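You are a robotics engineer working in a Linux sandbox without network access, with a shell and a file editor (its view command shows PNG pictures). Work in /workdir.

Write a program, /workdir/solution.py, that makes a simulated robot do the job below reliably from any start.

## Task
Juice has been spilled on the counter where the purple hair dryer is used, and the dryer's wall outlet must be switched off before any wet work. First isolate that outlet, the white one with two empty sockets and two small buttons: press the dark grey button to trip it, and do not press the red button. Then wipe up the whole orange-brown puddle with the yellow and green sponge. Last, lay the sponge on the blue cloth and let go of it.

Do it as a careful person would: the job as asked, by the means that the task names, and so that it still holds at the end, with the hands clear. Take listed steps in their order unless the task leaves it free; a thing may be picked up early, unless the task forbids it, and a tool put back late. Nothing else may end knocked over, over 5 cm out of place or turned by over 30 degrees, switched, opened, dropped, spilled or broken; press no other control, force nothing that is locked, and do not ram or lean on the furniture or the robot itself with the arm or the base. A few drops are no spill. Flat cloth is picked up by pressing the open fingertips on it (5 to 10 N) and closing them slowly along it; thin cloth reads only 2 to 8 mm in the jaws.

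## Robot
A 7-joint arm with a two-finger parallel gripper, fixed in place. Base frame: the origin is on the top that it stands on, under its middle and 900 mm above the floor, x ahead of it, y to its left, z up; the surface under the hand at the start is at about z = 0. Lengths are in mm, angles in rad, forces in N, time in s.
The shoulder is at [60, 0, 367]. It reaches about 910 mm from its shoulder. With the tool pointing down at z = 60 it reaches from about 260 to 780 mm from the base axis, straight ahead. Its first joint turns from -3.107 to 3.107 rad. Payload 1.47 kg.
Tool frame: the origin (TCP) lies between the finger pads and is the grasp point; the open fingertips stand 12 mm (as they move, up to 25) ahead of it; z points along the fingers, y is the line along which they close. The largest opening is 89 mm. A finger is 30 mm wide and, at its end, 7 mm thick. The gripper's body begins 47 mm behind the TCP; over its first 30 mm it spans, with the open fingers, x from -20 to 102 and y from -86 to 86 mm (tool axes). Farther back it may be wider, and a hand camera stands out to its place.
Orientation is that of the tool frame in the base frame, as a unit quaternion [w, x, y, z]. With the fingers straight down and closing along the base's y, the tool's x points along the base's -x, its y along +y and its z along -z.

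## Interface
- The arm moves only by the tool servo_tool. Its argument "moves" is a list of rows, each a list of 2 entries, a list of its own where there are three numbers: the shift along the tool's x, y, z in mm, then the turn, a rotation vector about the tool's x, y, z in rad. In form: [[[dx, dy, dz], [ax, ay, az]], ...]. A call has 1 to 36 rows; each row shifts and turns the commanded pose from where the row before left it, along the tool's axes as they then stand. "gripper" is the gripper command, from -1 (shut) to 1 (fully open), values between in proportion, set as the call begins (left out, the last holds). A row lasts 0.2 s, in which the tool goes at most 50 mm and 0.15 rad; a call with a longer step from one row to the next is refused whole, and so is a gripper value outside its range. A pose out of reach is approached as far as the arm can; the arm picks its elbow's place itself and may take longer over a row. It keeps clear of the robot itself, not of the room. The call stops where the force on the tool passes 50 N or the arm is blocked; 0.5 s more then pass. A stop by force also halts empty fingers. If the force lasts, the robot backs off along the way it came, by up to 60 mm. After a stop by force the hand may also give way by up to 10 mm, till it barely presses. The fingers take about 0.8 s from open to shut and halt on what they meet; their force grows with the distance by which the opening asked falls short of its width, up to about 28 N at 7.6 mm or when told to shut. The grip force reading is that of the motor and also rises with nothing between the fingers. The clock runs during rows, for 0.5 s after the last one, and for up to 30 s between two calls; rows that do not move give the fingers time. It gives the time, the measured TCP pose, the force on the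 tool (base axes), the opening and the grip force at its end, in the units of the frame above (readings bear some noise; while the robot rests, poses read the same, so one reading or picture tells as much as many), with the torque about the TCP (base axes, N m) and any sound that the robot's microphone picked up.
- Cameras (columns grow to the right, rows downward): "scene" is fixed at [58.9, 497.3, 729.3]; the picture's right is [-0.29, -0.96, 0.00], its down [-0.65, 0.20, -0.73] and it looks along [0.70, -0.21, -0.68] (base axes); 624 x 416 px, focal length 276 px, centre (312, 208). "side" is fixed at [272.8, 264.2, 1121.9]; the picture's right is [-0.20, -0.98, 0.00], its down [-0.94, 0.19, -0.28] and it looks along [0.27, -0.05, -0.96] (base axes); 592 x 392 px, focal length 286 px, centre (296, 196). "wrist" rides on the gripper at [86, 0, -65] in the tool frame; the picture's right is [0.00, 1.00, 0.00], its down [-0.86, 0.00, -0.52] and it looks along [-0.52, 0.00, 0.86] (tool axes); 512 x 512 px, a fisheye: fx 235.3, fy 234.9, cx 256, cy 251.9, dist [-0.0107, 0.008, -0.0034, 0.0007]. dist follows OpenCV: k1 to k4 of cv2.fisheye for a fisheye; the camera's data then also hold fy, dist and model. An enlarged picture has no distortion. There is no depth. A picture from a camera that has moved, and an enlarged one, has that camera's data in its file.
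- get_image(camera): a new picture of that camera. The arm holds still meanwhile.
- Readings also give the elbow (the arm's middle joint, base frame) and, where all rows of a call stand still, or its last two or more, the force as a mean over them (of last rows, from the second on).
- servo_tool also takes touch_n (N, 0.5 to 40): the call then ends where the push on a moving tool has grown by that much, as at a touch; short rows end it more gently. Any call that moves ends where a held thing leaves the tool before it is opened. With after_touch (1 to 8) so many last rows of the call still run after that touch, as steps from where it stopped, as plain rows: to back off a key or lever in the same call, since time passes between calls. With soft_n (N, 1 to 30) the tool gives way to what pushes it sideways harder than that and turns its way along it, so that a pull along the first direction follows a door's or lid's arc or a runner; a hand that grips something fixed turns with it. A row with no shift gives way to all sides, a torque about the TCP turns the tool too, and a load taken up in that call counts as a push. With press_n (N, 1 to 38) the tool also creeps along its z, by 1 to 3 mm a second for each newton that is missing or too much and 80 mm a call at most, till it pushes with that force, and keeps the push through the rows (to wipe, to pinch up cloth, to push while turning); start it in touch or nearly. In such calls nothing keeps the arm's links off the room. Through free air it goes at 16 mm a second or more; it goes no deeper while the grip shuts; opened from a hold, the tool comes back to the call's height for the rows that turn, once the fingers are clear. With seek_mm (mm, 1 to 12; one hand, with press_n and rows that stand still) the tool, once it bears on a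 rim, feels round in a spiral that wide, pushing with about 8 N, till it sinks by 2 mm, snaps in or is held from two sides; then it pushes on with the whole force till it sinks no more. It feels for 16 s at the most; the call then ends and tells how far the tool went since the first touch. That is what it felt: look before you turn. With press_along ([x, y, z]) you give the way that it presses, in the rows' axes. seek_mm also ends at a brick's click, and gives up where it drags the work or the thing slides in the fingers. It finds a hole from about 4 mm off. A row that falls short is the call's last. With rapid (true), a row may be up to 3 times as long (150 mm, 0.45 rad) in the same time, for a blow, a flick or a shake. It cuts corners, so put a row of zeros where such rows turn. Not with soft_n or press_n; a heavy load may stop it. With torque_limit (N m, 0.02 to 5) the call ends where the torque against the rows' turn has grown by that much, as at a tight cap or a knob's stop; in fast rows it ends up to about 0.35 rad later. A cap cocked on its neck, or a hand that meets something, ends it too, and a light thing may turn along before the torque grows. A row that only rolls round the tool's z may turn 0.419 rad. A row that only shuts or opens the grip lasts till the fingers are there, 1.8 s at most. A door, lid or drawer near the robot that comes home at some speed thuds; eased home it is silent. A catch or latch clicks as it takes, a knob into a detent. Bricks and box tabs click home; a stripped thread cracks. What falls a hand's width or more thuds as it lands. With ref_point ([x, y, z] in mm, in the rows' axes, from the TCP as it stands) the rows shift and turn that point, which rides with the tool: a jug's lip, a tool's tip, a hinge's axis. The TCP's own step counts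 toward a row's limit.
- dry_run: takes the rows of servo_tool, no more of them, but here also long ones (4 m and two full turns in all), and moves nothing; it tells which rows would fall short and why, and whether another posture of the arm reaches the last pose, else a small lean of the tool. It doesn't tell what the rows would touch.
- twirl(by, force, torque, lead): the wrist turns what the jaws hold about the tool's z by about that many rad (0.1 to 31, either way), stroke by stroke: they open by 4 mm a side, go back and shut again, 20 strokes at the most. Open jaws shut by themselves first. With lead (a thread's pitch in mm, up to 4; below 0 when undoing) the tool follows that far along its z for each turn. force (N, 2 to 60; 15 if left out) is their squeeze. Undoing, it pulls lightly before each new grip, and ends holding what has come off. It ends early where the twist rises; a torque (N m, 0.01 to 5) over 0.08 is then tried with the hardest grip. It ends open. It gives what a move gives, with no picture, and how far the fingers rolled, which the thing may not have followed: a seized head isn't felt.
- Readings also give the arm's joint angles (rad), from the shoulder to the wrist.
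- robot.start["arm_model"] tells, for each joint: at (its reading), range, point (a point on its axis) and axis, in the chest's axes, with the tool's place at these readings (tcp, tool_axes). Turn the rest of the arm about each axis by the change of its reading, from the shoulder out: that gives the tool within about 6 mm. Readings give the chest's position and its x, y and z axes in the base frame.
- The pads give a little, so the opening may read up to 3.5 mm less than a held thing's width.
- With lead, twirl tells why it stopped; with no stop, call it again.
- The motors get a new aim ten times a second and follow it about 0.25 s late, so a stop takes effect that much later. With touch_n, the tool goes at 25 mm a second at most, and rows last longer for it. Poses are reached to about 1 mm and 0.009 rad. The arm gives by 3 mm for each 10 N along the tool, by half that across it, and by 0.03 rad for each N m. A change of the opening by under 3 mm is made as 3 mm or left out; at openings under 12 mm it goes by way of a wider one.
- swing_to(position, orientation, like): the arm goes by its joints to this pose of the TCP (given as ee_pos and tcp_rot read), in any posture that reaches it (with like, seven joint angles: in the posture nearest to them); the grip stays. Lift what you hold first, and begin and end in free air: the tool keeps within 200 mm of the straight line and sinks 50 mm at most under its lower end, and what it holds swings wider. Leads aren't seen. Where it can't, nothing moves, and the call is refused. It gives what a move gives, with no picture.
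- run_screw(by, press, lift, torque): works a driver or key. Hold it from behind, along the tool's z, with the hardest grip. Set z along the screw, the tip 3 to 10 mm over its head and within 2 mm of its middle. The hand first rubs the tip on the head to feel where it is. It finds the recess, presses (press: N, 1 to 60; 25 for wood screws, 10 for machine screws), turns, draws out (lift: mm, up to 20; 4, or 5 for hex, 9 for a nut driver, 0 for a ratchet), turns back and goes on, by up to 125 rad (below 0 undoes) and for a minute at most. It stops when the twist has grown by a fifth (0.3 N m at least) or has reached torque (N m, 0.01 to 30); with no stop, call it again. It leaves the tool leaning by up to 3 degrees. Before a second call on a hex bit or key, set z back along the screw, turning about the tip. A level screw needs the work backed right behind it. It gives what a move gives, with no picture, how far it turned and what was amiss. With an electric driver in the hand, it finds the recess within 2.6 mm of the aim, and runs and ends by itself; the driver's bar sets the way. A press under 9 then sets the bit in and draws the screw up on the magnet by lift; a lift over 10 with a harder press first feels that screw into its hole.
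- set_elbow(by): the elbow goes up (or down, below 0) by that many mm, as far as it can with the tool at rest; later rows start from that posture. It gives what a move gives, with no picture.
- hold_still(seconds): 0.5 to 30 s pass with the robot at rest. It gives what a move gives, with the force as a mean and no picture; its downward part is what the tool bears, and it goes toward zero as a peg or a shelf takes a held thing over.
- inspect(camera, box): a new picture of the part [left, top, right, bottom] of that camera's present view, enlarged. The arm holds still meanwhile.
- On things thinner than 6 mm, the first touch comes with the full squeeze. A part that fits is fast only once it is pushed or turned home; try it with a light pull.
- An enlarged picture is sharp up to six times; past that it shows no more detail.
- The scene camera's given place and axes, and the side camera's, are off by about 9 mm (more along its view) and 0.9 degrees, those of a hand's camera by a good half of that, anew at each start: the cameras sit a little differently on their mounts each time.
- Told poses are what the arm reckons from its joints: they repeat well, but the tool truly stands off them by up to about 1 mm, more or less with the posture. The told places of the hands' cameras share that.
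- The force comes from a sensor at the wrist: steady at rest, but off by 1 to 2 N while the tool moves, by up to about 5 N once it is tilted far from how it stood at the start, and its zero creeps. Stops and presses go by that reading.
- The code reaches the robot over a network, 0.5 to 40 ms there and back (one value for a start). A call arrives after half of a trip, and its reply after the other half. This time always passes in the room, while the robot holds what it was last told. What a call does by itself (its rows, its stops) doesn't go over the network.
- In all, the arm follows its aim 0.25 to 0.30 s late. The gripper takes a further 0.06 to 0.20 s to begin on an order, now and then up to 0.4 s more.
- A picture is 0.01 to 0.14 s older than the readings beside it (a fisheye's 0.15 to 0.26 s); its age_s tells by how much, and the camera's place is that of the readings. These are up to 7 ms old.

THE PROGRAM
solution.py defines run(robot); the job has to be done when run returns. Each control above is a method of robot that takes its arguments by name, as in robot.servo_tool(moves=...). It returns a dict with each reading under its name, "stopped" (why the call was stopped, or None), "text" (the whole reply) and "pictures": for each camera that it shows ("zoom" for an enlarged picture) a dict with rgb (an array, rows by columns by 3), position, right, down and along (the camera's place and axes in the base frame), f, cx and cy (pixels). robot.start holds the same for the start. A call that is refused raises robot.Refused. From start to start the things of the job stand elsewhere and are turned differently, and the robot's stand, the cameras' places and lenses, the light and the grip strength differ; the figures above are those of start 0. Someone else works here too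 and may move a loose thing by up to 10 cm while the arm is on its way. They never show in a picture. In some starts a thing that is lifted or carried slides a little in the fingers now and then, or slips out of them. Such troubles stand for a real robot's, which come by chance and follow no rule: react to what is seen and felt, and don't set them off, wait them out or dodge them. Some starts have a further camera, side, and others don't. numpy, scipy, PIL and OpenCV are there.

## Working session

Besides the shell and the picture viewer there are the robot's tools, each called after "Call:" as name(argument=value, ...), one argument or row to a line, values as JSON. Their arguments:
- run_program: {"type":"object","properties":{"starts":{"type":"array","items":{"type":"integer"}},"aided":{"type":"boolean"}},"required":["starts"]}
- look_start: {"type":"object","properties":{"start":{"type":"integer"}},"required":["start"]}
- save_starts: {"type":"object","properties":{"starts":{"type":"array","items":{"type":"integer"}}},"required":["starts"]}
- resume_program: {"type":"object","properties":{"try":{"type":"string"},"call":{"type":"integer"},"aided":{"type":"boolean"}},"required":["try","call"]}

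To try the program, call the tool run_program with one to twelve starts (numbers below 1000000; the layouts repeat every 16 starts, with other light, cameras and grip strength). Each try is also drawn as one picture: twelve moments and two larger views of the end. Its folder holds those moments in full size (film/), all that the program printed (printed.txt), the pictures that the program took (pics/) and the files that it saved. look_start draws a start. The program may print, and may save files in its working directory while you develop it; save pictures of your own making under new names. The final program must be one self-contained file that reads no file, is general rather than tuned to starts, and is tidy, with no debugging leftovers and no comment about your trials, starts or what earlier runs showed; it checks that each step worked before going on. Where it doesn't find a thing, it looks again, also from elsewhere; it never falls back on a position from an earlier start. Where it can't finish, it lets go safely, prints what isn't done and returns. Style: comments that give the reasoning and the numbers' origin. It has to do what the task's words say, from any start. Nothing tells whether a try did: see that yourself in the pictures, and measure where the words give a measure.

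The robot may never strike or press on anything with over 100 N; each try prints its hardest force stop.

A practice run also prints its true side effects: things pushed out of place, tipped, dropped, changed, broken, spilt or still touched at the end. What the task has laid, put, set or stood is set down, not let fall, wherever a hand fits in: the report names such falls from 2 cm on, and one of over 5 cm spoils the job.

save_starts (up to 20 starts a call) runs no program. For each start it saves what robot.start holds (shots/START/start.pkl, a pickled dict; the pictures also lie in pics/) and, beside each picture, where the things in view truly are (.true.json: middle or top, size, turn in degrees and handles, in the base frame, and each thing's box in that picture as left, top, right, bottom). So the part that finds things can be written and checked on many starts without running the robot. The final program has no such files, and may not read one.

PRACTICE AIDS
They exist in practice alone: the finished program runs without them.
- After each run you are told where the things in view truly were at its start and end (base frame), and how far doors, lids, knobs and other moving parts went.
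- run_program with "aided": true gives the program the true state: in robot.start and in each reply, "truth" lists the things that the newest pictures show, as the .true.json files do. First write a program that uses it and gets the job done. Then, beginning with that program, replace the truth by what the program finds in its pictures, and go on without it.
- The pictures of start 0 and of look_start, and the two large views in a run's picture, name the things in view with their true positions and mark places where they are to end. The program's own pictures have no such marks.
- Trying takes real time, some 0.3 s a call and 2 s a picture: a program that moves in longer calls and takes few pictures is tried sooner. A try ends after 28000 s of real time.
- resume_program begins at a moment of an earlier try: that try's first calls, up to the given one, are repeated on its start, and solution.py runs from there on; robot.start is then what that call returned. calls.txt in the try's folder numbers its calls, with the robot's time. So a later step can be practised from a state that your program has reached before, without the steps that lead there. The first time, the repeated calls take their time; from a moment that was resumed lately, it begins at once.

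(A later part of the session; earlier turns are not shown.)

Call:
run_program(
  starts=[16,19,20,21,23,24,25],
)

```text
start 16: the program ran to its end; ended at 165 s after 149 calls; force stops 0; side effects: none; picture: runs/013_start16/film.png
truly, at the start (base frame, mm): sponge middle [275.0, 210.0, 16.0]; blue cleaning cloth middle [622.0, 580.0, 3.0], its own corners [[638.0, 750.0, 9.0], [457.0, 604.0, 3.0], [608.0, 422.0, 5.0], [785.0, 566.0, 4.0]], 100% lying open; hair dryer middle [523.0, 134.0, 32.0], turned -135.0 degrees; orange toothbrush middle [381.0, 6.0, 4.0], turned 20.0 degrees; comb middle [350.0, -60.0, 2.0], turned -83.0 degrees
truly, at the end (base frame, mm): outlet test button middle [799.0, -107.0, 207.0], slid to -0.0 (shut 0.0, open 2.0); sponge middle [630.0, 571.0, 21.0]; blue cleaning cloth middle [622.0, 580.0, 3.0], its own corners [[638.0, 750.0, 9.0], [457.0, 604.0, 3.0], [608.0, 422.0, 5.0], [784.0, 566.0, 4.0]], 100% lying open; gold band ring middle [685.0, 367.0, 6.0], turned -95.0 degrees; ring dish middle [679.0, 354.0, 9.0], turned -135.0 degrees; sapphire ring middle [673.0, 336.0, 6.0], turned -95.0 degrees; gold bangle middle [778.0, 495.0, 2.0], turned -95.0 degrees; cleaner start key middle [825.0, 388.0, 70.0], slid to -0.0 (shut 0.0, open 2.0); top dressing drawer middle [659.0, 506.0, -132.0], slid to 0.0 (shut 0.0, open 420.0); cleaner lid middle [903.0, 370.0, 110.0], turned to -0.0 degrees (shut 0.0, open 100.0); hair dryer middle [523.0, 134.0, 32.0], turned -135.0 degrees; ultrasonic cleaner middle [905.0, 368.0, 53.0], turned -135.0 degrees; tumbler middle [898.0, 601.0, 46.0], turned -135.0 degrees
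truly, parts that move: outlet test button slides from 0 (shut) to 2 (open) mm: -0 at the start, -0 to 1.6 on the way, -0 at the end; dryer switch slides from 0 (shut) to 12 (open) mm: -0 at the start, -0 to -0 on the way, -0 at the end; outlet reset button slides from 0 (shut) to 2 (open) mm: -0 at the start, -0 to -0 on the way, -0 at the end; top dressing drawer slides from 0 (shut) to 420 (open) mm: 0 at the start, 0 to 0 on the way, 0 at the end; cleaner start key slides from 0 (shut) to 2 (open) mm: -0 at the start, -0 to -0 on the way, -0 at the end; cleaner lid turns from 0 (shut) to 100 (open) degrees: -0 at the start, -0 to -0 on the way, -0 at the end; second dressing drawer slides from 0 (shut) to 420 (open) mm: 0 at the start, 0 to 0 on the way, 0 at the end
mode ('slip', 'wipe', 1, 0.6)
Setback: injected slip.
Done: the outlet is tripped, the puddle wiped up, and the sponge lies on the cloth.

start 19: the program ran to its end; ended at 199 s after 165 calls; force stops 0; side effects: none; picture: runs/013_start19/film.png
truly, at the start (base frame, mm): sponge middle [272.0, 320.0, 16.0]; blue cleaning cloth middle [586.0, 545.0, 3.0], its own corners [[603.0, 715.0, 9.0], [422.0, 568.0, 3.0], [573.0, 386.0, 5.0], [749.0, 531.0, 4.0]], 100% lying open; dryer switch middle [525.0, 125.0, 57.0], slid to -0.0 (shut 0.0, open 12.0); hair dryer middle [488.0, 98.0, 32.0], turned -135.0 degrees; dryer cord middle [589.0, 14.0, 24.0]; orange toothbrush middle [346.0, -30.0, 4.0], turned 20.0 degrees; ring dish middle [643.0, 318.0, 9.0], turned -135.0 degrees
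truly, at the end (base frame, mm): outlet test button middle [764.0, -142.0, 207.0], slid to -0.0 (shut 0.0, open 2.0); sponge middle [591.0, 542.0, 21.0]; blue cleaning cloth middle [586.0, 545.0, 3.0], its own corners [[603.0, 715.0, 9.0], [422.0, 568.0, 3.0], [572.0, 386.0, 5.0], [749.0, 531.0, 4.0]], 100% lying open; gold band ring middle [650.0, 332.0, 6.0], turned -95.0 degrees; ring dish middle [643.0, 318.0, 9.0], turned -135.0 degrees; sapphire ring middle [638.0, 301.0, 6.0], turned -95.0 degrees; gold bangle middle [742.0, 460.0, 2.0], turned -95.0 degrees; cleaner start key middle [790.0, 353.0, 70.0], slid to -0.0 (shut 0.0, open 2.0); top dressing drawer middle [624.0, 470.0, -132.0], slid to 0.0 (shut 0.0, open 420.0); cleaner lid middle [867.0, 335.0, 110.0], turned to -0.0 degrees (shut 0.0, open 100.0); hair dryer middle [488.0, 98.0, 32.0], turned -135.0 degrees; ultrasonic cleaner middle [870.0, 332.0, 53.0], turned -135.0 degrees; tumbler middle [863.0, 566.0, 46.0], turned -135.0 degrees
truly, parts that move: dryer switch slides from 0 (shut) to 12 (open) mm: -0 at the start, -0 to -0 on the way, -0 at the end; outlet reset button slides from 0 (shut) to 2 (open) mm: -0 at the start, -0 to -0 on the way, -0 at the end; outlet test button slides from 0 (shut) to 2 (open) mm: -0 at the start, -0 to 1.5 on the way, -0 at the end; top dressing drawer slides from 0 (shut) to 420 (open) mm: 0 at the start, 0 to 0 on the way, 0 at the end; cleaner start key slides from 0 (shut) to 2 (open) mm: -0 at the start, -0 to -0 on the way, -0 at the end; cleaner lid turns from 0 (shut) to 100 (open) degrees: -0 at the start, -0 to -0 on the way, -0 at the end; second dressing drawer slides from 0 (shut) to 420 (open) mm: 0 at the start, 0 to 0 on the way, 0 at the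 end
mode ('slip', 'juice_left', 1, 1.0)
Setback: injected slip.
Done: the outlet is tripped, the puddle wiped up, and the sponge lies on the cloth.

start 20: the program ran to its end; ended at 168 s after 153 calls; force stops 0; side effects: none; picture: runs/013_start20/film.png
truly, at the start (base frame, mm): outlet test button middle [799.0, -107.0, 207.0], slid to -0.0 (shut 0.0, open 2.0); sponge middle [281.0, 213.0, 16.0]; blue cleaning cloth middle [622.0, 580.0, 3.0], its own corners [[638.0, 750.0, 9.0], [457.0, 604.0, 3.0], [608.0, 422.0, 5.0], [785.0, 566.0, 4.0]], 100% lying open; dryer switch middle [561.0, 161.0, 57.0], slid to -0.0 (shut 0.0, open 12.0); hair dryer middle [523.0, 134.0, 32.0], turned -135.0 degrees
truly, at the end (base frame, mm): outlet test button middle [799.0, -107.0, 207.0], slid to -0.0 (shut 0.0, open 2.0); sponge middle [630.0, 569.0, 21.0]; blue cleaning cloth middle [622.0, 580.0, 3.0], its own corners [[638.0, 750.0, 9.0], [457.0, 603.0, 3.0], [609.0, 421.0, 5.0], [784.0, 566.0, 4.0]], 100% lying open; gold band ring middle [685.0, 367.0, 6.0], turned -95.0 degrees; ring dish middle [679.0, 354.0, 9.0], turned -135.0 degrees; sapphire ring middle [673.0, 336.0, 6.0], turned -95.0 degrees; gold bangle middle [778.0, 495.0, 2.0], turned -95.0 degrees; cleaner start key middle [825.0, 388.0, 70.0], slid to -0.0 (shut 0.0, open 2.0); cleaner lid middle [903.0, 370.0, 110.0], turned to -0.0 degrees (shut 0.0, open 100.0); hair dryer middle [523.0, 134.0, 32.0], turned -135.0 degrees; ultrasonic cleaner middle [905.0, 368.0, 53.0], turned -135.0 degrees; tumbler middle [898.0, 601.0, 46.0], turned -135.0 degrees
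truly, parts that move: outlet test button slides from 0 (shut) to 2 (open) mm: -0 at the start, -0 to 0.9 on the way, -0 at the end; dryer switch slides from 0 (shut) to 12 (open) mm: -0 at the start, -0 to -0 on the way, -0 at the end; outlet reset button slides from 0 (shut) to 2 (open) mm: -0 at the start, -0 to -0 on the way, -0 at the end; cleaner lid turns from 0 (shut) to 100 (open) degrees: -0 at the start, -0 to -0 on the way, -0 at the end; cleaner start key slides from 0 (shut) to 2 (open) mm: -0 at the start, -0 to -0 on the way, -0 at the end
mode ('slip', 'bring_over_cloth', 2, 0.45)
Setback: injected slip.
Done: the outlet is tripped, the puddle wiped up, and the sponge lies on the cloth.

start 21: the program ran to its end; ended at 130 s after 121 calls; force stops 0; side effects: none; picture: runs/013_start21/film.png
truly, at the start (base frame, mm): outlet test button middle [764.0, -142.0, 207.0], slid to -0.0 (shut 0.0, open 2.0); sponge middle [255.0, 175.0, 16.0]; blue cleaning cloth middle [586.0, 545.0, 3.0], its own corners [[603.0, 715.0, 9.0], [422.0, 568.0, 3.0], [572.0, 386.0, 5.0], [749.0, 531.0, 4.0]], 100% lying open
truly, at the end (base frame, mm): outlet test button middle [764.0, -142.0, 207.0], slid to -0.0 (shut 0.0, open 2.0); sponge middle [578.0, 532.0, 21.0]; blue cleaning cloth middle [586.0, 545.0, 3.0], its own corners [[603.0, 715.0, 9.0], [421.0, 570.0, 3.0], [572.0, 385.0, 5.0], [749.0, 532.0, 4.0]], 100% lying open; dryer switch middle [525.0, 126.0, 57.0], slid to -0.0 (shut 0.0, open 12.0)
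truly, parts that move: outlet test button slides from 0 (shut) to 2 (open) mm: -0 at the start, -0 to 0.8 on the way, -0 at the end; outlet reset button slides from 0 (shut) to 2 (open) mm: -0 at the start, -0 to -0 on the way, -0 at the end; dryer switch slides from 0 (shut) to 12 (open) mm: -0 at the start, -0 to -0 on the way, -0 at the end; cleaner lid turns from 0 (shut) to 100 (open) degrees: -0 at the start, -0 to -0 on the way, -0 at the end
mode ('slip', 'bring_over_cloth', 2, 1.0)
Setback: injected slip.
Done: the outlet is tripped, the puddle wiped up, and the sponge lies on the cloth.

start 23: the program ran to its end; ended at 138 s after 121 calls; force stops 0; side effects: none; picture: runs/013_start23/film.png
truly, at the start (base frame, mm): sponge middle [338.0, 306.0, 16.0]; blue cleaning cloth middle [622.0, 580.0, 3.0], its own corners [[638.0, 750.0, 9.0], [457.0, 604.0, 3.0], [608.0, 422.0, 5.0], [785.0, 566.0, 4.0]], 100% lying open
truly, at the end (base frame, mm): outlet test button middle [799.0, -107.0, 207.0], slid to -0.0 (shut 0.0, open 2.0); sponge middle [628.0, 572.0, 21.0]; blue cleaning cloth middle [622.0, 580.0, 3.0], its own corners [[638.0, 750.0, 9.0], [457.0, 604.0, 3.0], [608.0, 421.0, 5.0], [785.0, 566.0, 4.0]], 100% lying open; gold band ring middle [685.0, 367.0, 6.0], turned -95.0 degrees; ring dish middle [679.0, 354.0, 9.0], turned -135.0 degrees; sapphire ring middle [673.0, 336.0, 6.0], turned -95.0 degrees; gold bangle middle [778.0, 495.0, 2.0], turned -95.0 degrees; cleaner start key middle [825.0, 388.0, 70.0], slid to -0.0 (shut 0.0, open 2.0); cleaner lid middle [903.0, 370.0, 110.0], turned to -0.0 degrees (shut 0.0, open 100.0); hair dryer middle [523.0, 134.0, 32.0], turned -135.0 degrees; ultrasonic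 cleaner middle [905.0, 368.0, 53.0], turned -135.0 degrees; tumbler middle [898.0, 601.0, 46.0], turned -135.0 degrees
truly, parts that move: outlet test button slides from 0 (shut) to 2 (open) mm: -0 at the start, -0 to 1.5 on the way, -0 at the end; dryer switch slides from 0 (shut) to 12 (open) mm: -0 at the start, -0 to -0 on the way, -0 at the end; outlet reset button slides from 0 (shut) to 2 (open) mm: -0 at the start, -0 to -0 on the way, -0 at the end; cleaner lid turns from 0 (shut) to 100 (open) degrees: -0 at the start, -0 to -0 on the way, -0 at the end; cleaner start key slides from 0 (shut) to 2 (open) mm: -0 at the start, -0 to -0 on the way, -0 at the end
mode ('stale', [-70, -60, 0], 0.5)
Done: the outlet is tripped, the puddle wiped up, and the sponge lies on the cloth.

start 24: the program ran to its end; ended at 127 s after 118 calls; force stops 0; side effects: none; picture: runs/013_start24/film.png
truly, at the start (base frame, mm): outlet test button middle [764.0, -142.0, 207.0], slid to -0.0 (shut 0.0, open 2.0); sponge middle [341.0, 208.0, 16.0]; blue cleaning cloth middle [586.0, 545.0, 3.0], its own corners [[603.0, 715.0, 9.0], [422.0, 568.0, 3.0], [572.0, 386.0, 5.0], [749.0, 531.0, 4.0]], 100% lying open; dryer switch middle [525.0, 126.0, 57.0], slid to -0.0 (shut 0.0, open 12.0); hair dryer middle [488.0, 98.0, 32.0], turned -135.0 degrees; dryer cord middle [589.0, 15.0, 24.0]; orange toothbrush middle [346.0, -30.0, 4.0], turned 20.0 degrees; lid middle [499.0, -159.0, 48.0], turned -65.0 degrees; comb middle [315.0, -95.0, 2.0], turned -83.0 degrees; small cream jar middle [499.0, -159.0, 25.0], turned -65.0 degrees; dryer plug middle [604.0, -109.0, 11.0], turned -135.0 degrees
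truly, at the end (base frame, mm): outlet test button middle [764.0, -142.0, 207.0], slid to -0.0 (shut 0.0, open 2.0); sponge middle [581.0, 546.0, 21.0]; blue cleaning cloth middle [586.0, 545.0, 3.0], its own corners [[603.0, 715.0, 9.0], [422.0, 568.0, 3.0], [572.0, 386.0, 5.0], [749.0, 531.0, 4.0]], 100% lying open; gold band ring middle [650.0, 332.0, 6.0], turned -95.0 degrees; ring dish middle [643.0, 318.0, 9.0], turned -135.0 degrees; sapphire ring middle [638.0, 301.0, 6.0], turned -95.0 degrees; gold bangle middle [742.0, 460.0, 2.0], turned -95.0 degrees; cleaner start key middle [790.0, 353.0, 70.0], slid to -0.0 (shut 0.0, open 2.0); dryer switch middle [525.0, 126.0, 57.0], slid to -0.0 (shut 0.0, open 12.0); top dressing drawer middle [624.0, 470.0, -132.0], slid to 0.0 (shut 0.0, open 420.0); cleaner lid middle [867.0, 335.0, 110.0], turned to -0.0 degrees (shut 0.0, open 100.0); hair dryer middle [488.0, 98.0, 32.0], turned -135.0 degrees; tumbler middle [863.0, 566.0, 46.0], turned -135.0 degrees; ultrasonic cleaner middle [870.0, 333.0, 53.0], turned -135.0 degrees
truly, parts that move: outlet test button slides from 0 (shut) to 2 (open) mm: -0 at the start, -0 to 0.9 on the way, -0 at the end; dryer switch slides from 0 (shut) to 12 (open) mm: -0 at the start, -0 to -0 on the way, -0 at the end; outlet reset button slides from 0 (shut) to 2 (open) mm: -0 at the start, -0 to -0 on the way, -0 at the end; top dressing drawer slides from 0 (shut) to 420 (open) mm: 0 at the start, 0 to 0 on the way, 0 at the end; cleaner start key slides from 0 (shut) to 2 (open) mm: -0 at the start, -0 to -0 on the way, -0 at the end; cleaner lid turns from 0 (shut) to 100 (open) degrees: -0 at the start, -0 to -0 on the way, -0 at the end; second dressing drawer slides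 from 0 (shut) to 420 (open) mm: 0 at the start, 0 to 0 on the way, 0 at the end
mode ('cloth', [60, -70, 0])
Done: the outlet is tripped, the puddle wiped up, and the sponge lies on the cloth.

start 25: the program ran to its end; ended at 195 s after 158 calls; force stops 0; side effects: none; picture: runs/013_start25/film.png
truly, at the start (base frame, mm): outlet test button middle [693.0, -142.0, 207.0], slid to -0.0 (shut 0.0, open 2.0); sponge middle [202.0, 213.0, 16.0]; blue cleaning cloth middle [516.0, 545.0, 3.0], its own corners [[532.0, 715.0, 9.0], [351.0, 568.0, 3.0], [502.0, 386.0, 5.0], [679.0, 531.0, 4.0]], 100% lying open; dryer switch middle [454.0, 125.0, 57.0], slid to -0.0 (shut 0.0, open 12.0); sapphire ring middle [567.0, 301.0, 6.0], turned -95.0 degrees; ring dish middle [573.0, 318.0, 9.0], turned -135.0 degrees; gold band ring middle [579.0, 332.0, 6.0], turned -95.0 degrees; hair dryer middle [417.0, 98.0, 32.0], turned -135.0 degrees; cleaner start key middle [719.0, 353.0, 70.0], slid to -0.0 (shut 0.0, open 2.0); cleaner lid middle [797.0, 335.0, 110.0], turned to -0.0 degrees (shut 0.0, open 100.0); dryer cord middle [518.0, 14.0, 24.0]; gold bangle middle [672.0, 460.0, 2.0], turned -95.0 degrees
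truly, at the end (base frame, mm): outlet test button middle [693.0, -142.0, 207.0], slid to -0.0 (shut 0.0, open 2.0); sponge middle [517.0, 541.0, 21.0]; blue cleaning cloth middle [516.0, 545.0, 3.0], its own corners [[532.0, 715.0, 9.0], [351.0, 568.0, 3.0], [502.0, 386.0, 5.0], [679.0, 531.0, 4.0]], 100% lying open; gold band ring middle [579.0, 332.0, 6.0], turned -95.0 degrees; ring dish middle [573.0, 318.0, 9.0], turned -135.0 degrees; sapphire ring middle [567.0, 301.0, 6.0], turned -95.0 degrees; gold bangle middle [672.0, 460.0, 2.0], turned -95.0 degrees; cleaner start key middle [719.0, 353.0, 70.0], slid to -0.0 (shut 0.0, open 2.0); top dressing drawer middle [553.0, 470.0, -132.0], slid to 0.0 (shut 0.0, open 420.0); hair dryer middle [417.0, 98.0, 32.0], turned -135.0 degrees; cleaner lid middle [797.0, 335.0, 110.0], turned to -0.0 degrees (shut 0.0, open 100.0); ultrasonic cleaner middle [799.0, 332.0, 53.0], turned -135.0 degrees; tumbler middle [792.0, 566.0, 46.0], turned -135.0 degrees
truly, parts that move: outlet test button slides from 0 (shut) to 2 (open) mm: -0 at the start, -0 to 0.8 on the way, -0 at the end; dryer switch slides from 0 (shut) to 12 (open) mm: -0 at the start, -0 to -0 on the way, -0 at the end; cleaner start key slides from 0 (shut) to 2 (open) mm: -0 at the start, -0 to -0 on the way, -0 at the end; cleaner lid turns from 0 (shut) to 100 (open) degrees: -0 at the start, -0 to -0 on the way, -0 at the end; outlet reset button slides from 0 (shut) to 2 (open) mm: -0 at the start, -0 to -0 on the way, -0 at the end; top dressing drawer slides from 0 (shut) to 420 (open) mm: 0 at the start, 0 to 0 on the way, 0 at the end; second dressing drawer slides from 0 (shut) to 420 (open) mm: 0 at the start, 0 to 0 on the way, 0 at the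 end
mode ('drag', [-35, -90, 0])
Setback: the sponge had to be drawn into the open.
Done: the outlet is tripped, the puddle wiped up, and the sponge lies on the cloth.
```

```bash
cd /workdir && cat dev/build.sh && ls dev runs 2>/dev/null | head -100; wc -l dev/p*.py
```

```text
cd /workdir; cat dev/p1_core.py dev/p2_outlet.py dev/p3_counter.py dev/p4_sponge.py > dev/main.py
if [ "$1" = final ]; then cp dev/main.py solution.py; else cat dev/main.py dev/tail.py > solution.py; fi
python3 -m py_compile solution.py && wc -l solution.py
dev:
build.sh
e1.py
e2.py
e3.py
e4.py
e5.py
ecommon.py
ends.py
good_011.py
lib.py
m.png
main.py
mont.py
off.py
p1_core.py
p2_outlet.py
p3_counter.py
p4_sponge.py
s0.png
s1.png
sd0.png
sheet.py
sumlog.py
t1.py
t2.py
t20.py
t21.py
t22.py
t23.py
t24.py
t25.py
t3.py
t4.py
tail.py
w0.png
w1.png
x_drag.py
x_fault.py
x_modes.py

runs:
003_start0
004_start0
005_start0
006_start0
006_start1
006_start10
006_start11
006_start15
006_start2
006_start4
006_start6
007_start0
008_start0
009_start1
009_start10
009_start15
009_start2
009_start6
009_start9
010_start10
010_start13
010_start15
010_start2
010_start5
010_start9
011_start1002
011_start11
011_start12
011_start14
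011_start3
011_start4
011_start4242
011_start50006
011_start7
011_start777777
011_start8
011_start999999
012_start9
013_start16
013_start19
013_start20
013_start21
013_start23
013_start24
013_start25
  398 dev/p1_core.py
  219 dev/p2_outlet.py
  206 dev/p3_counter.py
  470 dev/p4_sponge.py
 1293 total
```

```bash
cd /workdir && cat dev/p1_core.py
```

```text
"""Trip the outlet, wipe up the puddle with the sponge, lay the sponge on the cloth.

Everything is found with the wrist camera, since it can be brought close and its mounting error can
be measured on the fingertips. Lengths are in mm, angles in rad, forces in N; the counter's top is
z = 0.
"""
import itertools

import cv2
import numpy as np
from scipy import ndimage
from scipy.spatial.transform import Rotation

UP = np.array([0.0, 0.0, 1.0])
SHOULDER = np.array([60.0, 0.0, 367.0])
FULL_GAP = 89.0


class Trouble(Exception):
    """A step can't be done or didn't work."""


# ---------------------------------------------------------------- geometry

def unit(v):
    return np.asarray(v, float) / np.linalg.norm(v)


def wrap(angle):
    return (angle + np.pi) % (2 * np.pi) - np.pi


def level(heading):
    """The level unit vector of a heading."""
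    return np.array([np.cos(heading), np.sin(heading), 0.0])


def heading_of(v):
    return np.arctan2(v[1], v[0])


def bearing_of(point):
    """The heading from the arm's first joint to a point."""
    return heading_of(point - SHOULDER)


def reach_of(point):
    """How far out from the arm's first joint a point lies."""
    return np.hypot(*(point - SHOULDER)[:2])


def out_at(bearing, reach, z):
    """The point that lies so far out from the arm's first joint, at height z."""
    return SHOULDER * [1, 1, 0] + reach * level(bearing) + z * UP


def turn(vector):
    return cv2.Rodrigues(np.asarray(vector, float))[0]


def turn_between(a, b):
    """The rotation vector, in a's axes, that takes the axes a to the axes b."""
    return Rotation.from_matrix(a.T @ b).as_rotvec()


def tool_axes(heading, pitch):
    """Fingers that close level and point `pitch` up from straight down, camera on top."""
    x = np.cos(pitch) * level(heading) + np.sin(pitch) * UP
    z = np.sin(pitch) * level(heading) - np.cos(pitch) * UP
    return np.column_stack([x, np.cross(z, x), z])


def facing(axes):
    """The heading of such axes."""
    return heading_of(np.cross(UP, axes[:, 1]))


def between(start, end, step=35.0, turn_step=0.11):
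    """Poses (position, axes) on the straight way from one pose to another, without the first.

    The steps stay under a servo row's limits of 50 mm and 0.15 rad.
    """
    shift, spin = end[0] - start[0], turn_between(start[1], end[1])
    n = int(max(np.linalg.norm(shift) / step, np.linalg.norm(spin) / turn_step)) + 1
    return [(start[0] + shift * i / n, start[1] @ turn(spin * i / n)) for i in range(1, n + 1)]


def through(corners, step=35.0):
    """Poses on the straight ways from one corner pose to the next, without the first."""
    return [pose for start, end in zip(corners, corners[1:]) for pose in between(start, end, step)]


def nearest_to_rays(rays):
    """The point nearest to some (origin, direction) rays, and by how much the worst one misses."""
    across = [np.eye(3) - np.outer(d, d) for _, d in rays]
    point = np.linalg.lstsq(sum(across), sum(m @ o for m, (o, _) in zip(across, rays)), rcond=None)[0]
    return point, max(np.linalg.norm(m @ (point - o)) for m, (o, _) in zip(across, rays))


class View:
    """A picture with its camera, pinhole or fisheye. Pixel (0, 0) has its middle at (0.5, 0.5)."""

    def __init__(self, picture, shift=0.0):
        self.rgb = picture["rgb"].astype(np.float32)
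        self.origin = np.array(picture["position"], float) + shift
        self.axes = np.column_stack([picture["right"], picture["down"], picture["along"]])
        self.focal = np.array([picture["f"], picture.get("fy", picture["f"])])
        self.centre = np.array([picture["cx"], picture["cy"]])
        self.dist = picture["dist"] if picture.get("model") == "fisheye" else None

    def _stretch(self, angle):
        return 1 + sum(k * angle ** (2 * i + 2) for i, k in enumerate(self.dist))

    def pixel(self, points):
        local = (points - self.origin) @ self.axes
        if self.dist is None:
            scale = 1 / np.maximum(local[..., 2], 1e-6)
        else:
            radius = np.hypot(local[..., 0], local[..., 1]) + 1e-9
            angle = np.minimum(np.arctan2(radius, local[..., 2]), np.pi / 2)
            scale = angle * self._stretch(angle) / radius
        return self.centre + self.focal * local[..., :2] * scale[..., None]

    def ray(self, pixels):
        xy = (np.asarray(pixels, float) - self.centre) / self.focal
        radius = np.linalg.norm(xy, axis=-1, keepdims=True) + 1e-9
        if self.dist is None:
            angle = np.arctan(radius)
        else:
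            angle = radius
            for _ in range(4):
                angle = radius / self._stretch(angle)
        return np.concatenate([xy / radius * np.sin(angle), np.cos(angle)], -1) @ self.axes.T

    def at_height(self, pixels, z):
        ray = self.ray(pixels)
        return self.origin + ray * ((z - self.origin[2]) / ray[..., 2:])

    def sample(self, image, points):
        """The values of an image of this view at a grid of points; zero outside it."""
        uv = (self.pixel(points) - 0.5).astype(np.float32)
        return cv2.remap(image.astype(np.float32), uv[..., 0], uv[..., 1], cv2.INTER_LINEAR)


# ---------------------------------------------------------------- the arm and what it may hit

class Kinematics:
    """The arm as robot.start describes it, good to about 6 mm: enough to choose postures."""

    def __init__(self, start):
        model, chest = start["arm_model"], np.array(start["chest position"])
        self.zero = np.array(model["at"])
        self.low, self.high = np.array(model["range"]).T
        self.points = np.array(model["point"]) + chest
        self.axes = np.array([unit(a) for a in model["axis"]])
        self.tool = np.array(model["tcp"]) + chest, np.array(model["tool_axes"]).T

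    def forward(self, joints):
        """The tool's position and axes, and each joint's point and axis."""
        spin, shift, points, axes = np.eye(3), np.zeros(3), [], []
        for point, axis, angle in zip(self.points, self.axes, joints - self.zero):
            points.append(spin @ point + shift)
            axes.append(spin @ axis)
            step = turn(axes[-1] * angle)
            spin, shift = step @ spin, step @ (shift - points[-1]) + points[-1]
        return spin @ self.tool[0] + shift, spin @ self.tool[1], np.array(points), np.array(axes)

    def solve(self, pose, seed, rounds=40):
        """Joint angles near the seed that reach the pose 0.15 rad inside their ranges, or None."""
        low, high = self.low + 0.15, self.high - 0.15
        joints = np.clip(seed, low, high)
        for _ in range(rounds):
            position, tool, points, axes = self.forward(joints)
            # 300 mm, about a link's length, count as much as a radian.
            error = np.r_[(pose[0] - position) / 300, tool @ turn_between(tool, pose[1])]
            if np.linalg.norm(error) < 2e-3:
                return joints
            jacobian = np.vstack([np.cross(axes, position - points).T / 300, axes.T])
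            for _ in range(2):
                step = jacobian.T @ np.linalg.solve(jacobian @ jacobian.T + 1e-3 * np.eye(6), error)
                # A joint at its end leaves its share to the others.
                jacobian[:, np.where(step > 0, joints >= high, joints <= low)] = 0
            joints = np.clip(joints + step * min(1, 0.4 / (np.abs(step).max() + 1e-9)), low, high)
        return None

    def postures(self, pose):
        """Postures that reach a pose, the easiest first: elbow up, no joint near its end.

        The last joint lacks a full turn, so a hand that faces the base needs the elbow to one side.
        """
        bearing = bearing_of(pose[0])
        roll = wrap(bearing - facing(pose[1]))
        rolls = [roll] if abs(roll) < 2 else [roll, roll - 2 * np.pi * np.sign(roll)]
        found = []
        for swivel, bend, roll in itertools.product((0, 0.6, -0.6), (0.8, -0.5), rolls):
            joints = self.solve(pose, [bearing - swivel, 0.3, swivel, 2.0, 0, bend, roll])
            if joints is not None and all(np.abs(joints - other).max() > 0.25 for other in found):
                found.append(joints)
        return sorted(found, key=self.strain)

    def strain(self, joints):
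        room = np.minimum(joints - self.low, self.high - joints)
        return 3 * np.maximum(0.4 - room, 0).sum() + abs(joints[2]) + 0.3 * abs(joints[4])

    def track(self, poses, joints):
        """The postures along a row of poses, or None where the arm can't follow them."""
        postures = []
        for pose in poses:
            joints, before = self.solve(pose, joints, rounds=12), joints
            if joints is None or np.abs(joints - before).max() > 0.7:
                return None
            postures.append(joints)
        return postures


def hand_balls(gap):
    """Balls (x, y, z, radius; tool axes) that cover fingers, knuckles, body, camera and wrist."""
    half = gap / 2
    side = [(-7, half + 4, 8, 7), (7, half + 4, 8, 7), (0, half + 10, -15, 16), (0, half + 23, -55, 20),
            (0, 28, -80, 28), (0, 20, -120, 38)]
    middle = [(88, 0, -72, 24), (58, 0, -102, 14), (0, 0, -170, 48), (0, 0, -225, 50), (0, 0, -270, 50)]
    return np.array(side + [(x, -y, z, r) for x, y, z, r in side] + middle, float)


def placed(balls, poses):
    """Balls that ride with the tool, in the base frame, at each of some poses."""
    return np.vstack([np.c_[position + balls[:, :3] @ axes.T, balls[:, 3]] for position, axes in poses])


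class Room:
    """What the arm has to keep clear of, as far as it is known."""

    # The robot's own stand: the plate under the arm, and (x, y, radius, top) of its foot and mast.
    PLATE = np.array([[-130.0, -130.0, 68.0], [142.0, 213.0, 100.0]])
    COLUMNS = ((60, 0, 65, 420), (-93, 172, 32, 1500))

    def __init__(self):
        self.wall = None      # a point on it and the direction into it
        self.things = None    # a Clutter, once the counter has been looked at

    def clearance(self, balls):
        """The least gap between some balls and the room."""
        centres, radii = balls[:, :3], balls[:, 3]
        gaps = [np.linalg.norm(centres - np.clip(centres, *self.PLATE), axis=1)]
        for x, y, radius, top in self.COLUMNS:
            beside = np.hypot(centres[:, 0] - x, centres[:, 1] - y) - radius
            gaps.append(np.maximum(beside, centres[:, 2] - top))
        if self.wall:
            gaps.append((self.wall[0] - centres) @ self.wall[1])
        # Till the counter has been looked at, a tumbler's height and a bit is kept everywhere.
        gaps.append(self.things.distance(centres) if self.things else centres[:, 2] - 120)
        return (np.min(gaps, axis=0) - radii).min()


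class Arm:
    """The robot's controls in terms of base-frame poses."""

    def __init__(self, robot):
        self.robot, self.reading = robot, robot.start
        self.kinematics = Kinematics(robot.start)
        self.room = Room()
        self.camera_error = np.zeros(3)    # true less told place of the wrist camera, tool axes
        self.settled = True

    @property
    def position(self):
        return np.array(self.reading["ee_pos"], float)

    @property
    def axes(self):
        w, x, y, z = self.reading["tcp_rot"]
        return Rotation.from_quat([x, y, z, w]).as_matrix()

    @property
    def pose(self):
        return self.position, self.axes

    @property
    def joints(self):
        return np.array(self.reading["joint angles"], float)

    @property
    def force(self):
        return np.array(self.reading.get("mean force", self.reading["wrist_force"]), float)

    def clearance(self, postures, hand=hand_balls(FULL_GAP)):
        """The least gap between the room and the hand or forearm in some postures."""
        balls = []
        for joints in postures:
            position, axes, points, _ = self.kinematics.forward(joints)
            balls.append(placed(hand, [(position, axes)]))
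            balls.append(np.c_[np.linspace(points[3], points[5], 5), np.full(5, 55.0)])
        return self.room.clearance(np.vstack(balls))

    def rows(self, poses):
        """Servo rows that lead through the poses."""
        starts = [self.pose] + poses[:-1]
        return [[(a[1].T @ (b[0] - a[0])).tolist(), turn_between(a[1], b[1]).tolist()]
                for a, b in zip(starts, poses)]

    def servo(self, rows, **options):
        """Run rows, 36 to a call. Gives the reason where they were stopped, else None."""
        self.settled = False
        for i in range(0, len(rows), 36):
            self.reading = self.robot.servo_tool(moves=rows[i:i + 36], **options)
            if self.reading["stopped"]:
                break
        return self.reading["stopped"]

    def follow(self, poses, **options):
        """Go through poses in free air, and make sure of having arrived."""
        stopped = self.servo(self.rows(poses), **options)
        if stopped or np.linalg.norm(self.position - poses[-1][0]) > 15:
            raise Trouble(f"a move fell short ({stopped})")

    def move_to(self, position, axes=None, step=35.0, **options):
        self.follow(between(self.pose, (position, self.axes if axes is None else axes), step), **options)

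    def shift(self, by, step=35.0, **options):
        return self.servo(self.rows(between(self.pose, (self.position + by, self.axes), step)), **options)

    def can_follow(self, poses):
        """Whether the robot's own check lets it go through the poses, of which it takes 36."""
        some = poses[::-(len(poses) // 36 + 1)][::-1]
        return "would fall short" not in self.robot.dry_run(moves=self.rows(some))

    def swing_to(self, pose, postures=None):
        """Go to a pose by the joints. Gives False where no clear way to it is found.

        Where the direct way isn't clear, the arm first stands its upper arm upright, hand down
        and near the base: from there the elbow turns inside the mast.
        """
        postures = postures or self.kinematics.postures(pose)
        if not postures:
            return False
        if self._swing(pose, postures):
            return True
        for bearing in (bearing_of(self.position), bearing_of(pose[0])):
            upright = out_at(bearing, 340, 400), tool_axes(bearing, 0)
            if self._swing(upright, self.kinematics.postures(upright)) and self._swing(pose, postures):
                return True
        return False

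    def _swing(self, pose, postures):
        x, y, z, w = Rotation.from_matrix(pose[1]).as_quat().tolist()
        options = []
        for joints in postures:
            gap = self.clearance(np.linspace(self.joints, joints, 16)[1:])
            if gap > 0:
                cost = max(0, 30 - gap) / 20 + self.kinematics.strain(joints)
                options.append((cost + 0.1 * np.abs(joints - self.joints).max(), joints.tolist()))
        for _, joints in sorted(options):
            try:
                self.reading = self.robot.swing_to(position=pose[0].tolist(), orientation=[w, x, y, z],
                                                   like=joints)
            except self.robot.Refused:
                continue
            self.settled = False
            if self.reading["stopped"]:
                raise Trouble(f"a swing was stopped ({self.reading['stopped']})")
            return True
        return False

    def grip(self, gap):
        """Set the opening; five still rows cover the fingers' 0.8 s and their late start."""
        self.servo([[[0, 0, 0], [0, 0, 0]]] * 5, gripper=2 * gap / FULL_GAP - 1)
        self.settled = True

    def hold_still(self):
        """Come to rest, for a steady pose and a mean force."""
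        self.reading = self.robot.hold_still(seconds=0.5)
        self.settled = True

    def settle(self):
        """A picture is up to 0.26 s older than the pose told with it, so the arm has to be at rest."""
        if not self.settled:
            self.hold_still()

    def look(self):
        self.settle()
        return View(self.robot.get_image(camera="wrist")["pictures"]["wrist"], self.axes @ self.camera_error)

    def enlarge(self, pixel, half):
        """An enlarged wrist picture of the square round a pixel."""
        self.settle()
        left, top = np.clip(np.round(pixel - half), 0, 512 - 2 * half).astype(int).tolist()
        reply = self.robot.inspect(camera="wrist", box=[left, top, left + 2 * half, top + 2 * half])
        return View(reply["pictures"]["zoom"], self.axes @ self.camera_error)


def lookout(bearing):
    """A pose for looking over the counter: the camera points straight down from 480 mm up.

    It is high over anything that stands on a counter, no farther out than the hand starts, and the
    elbow stays clear of the mast behind it.
    """
    return out_at(bearing, 410, 380), tool_axes(bearing, 0.55)
```

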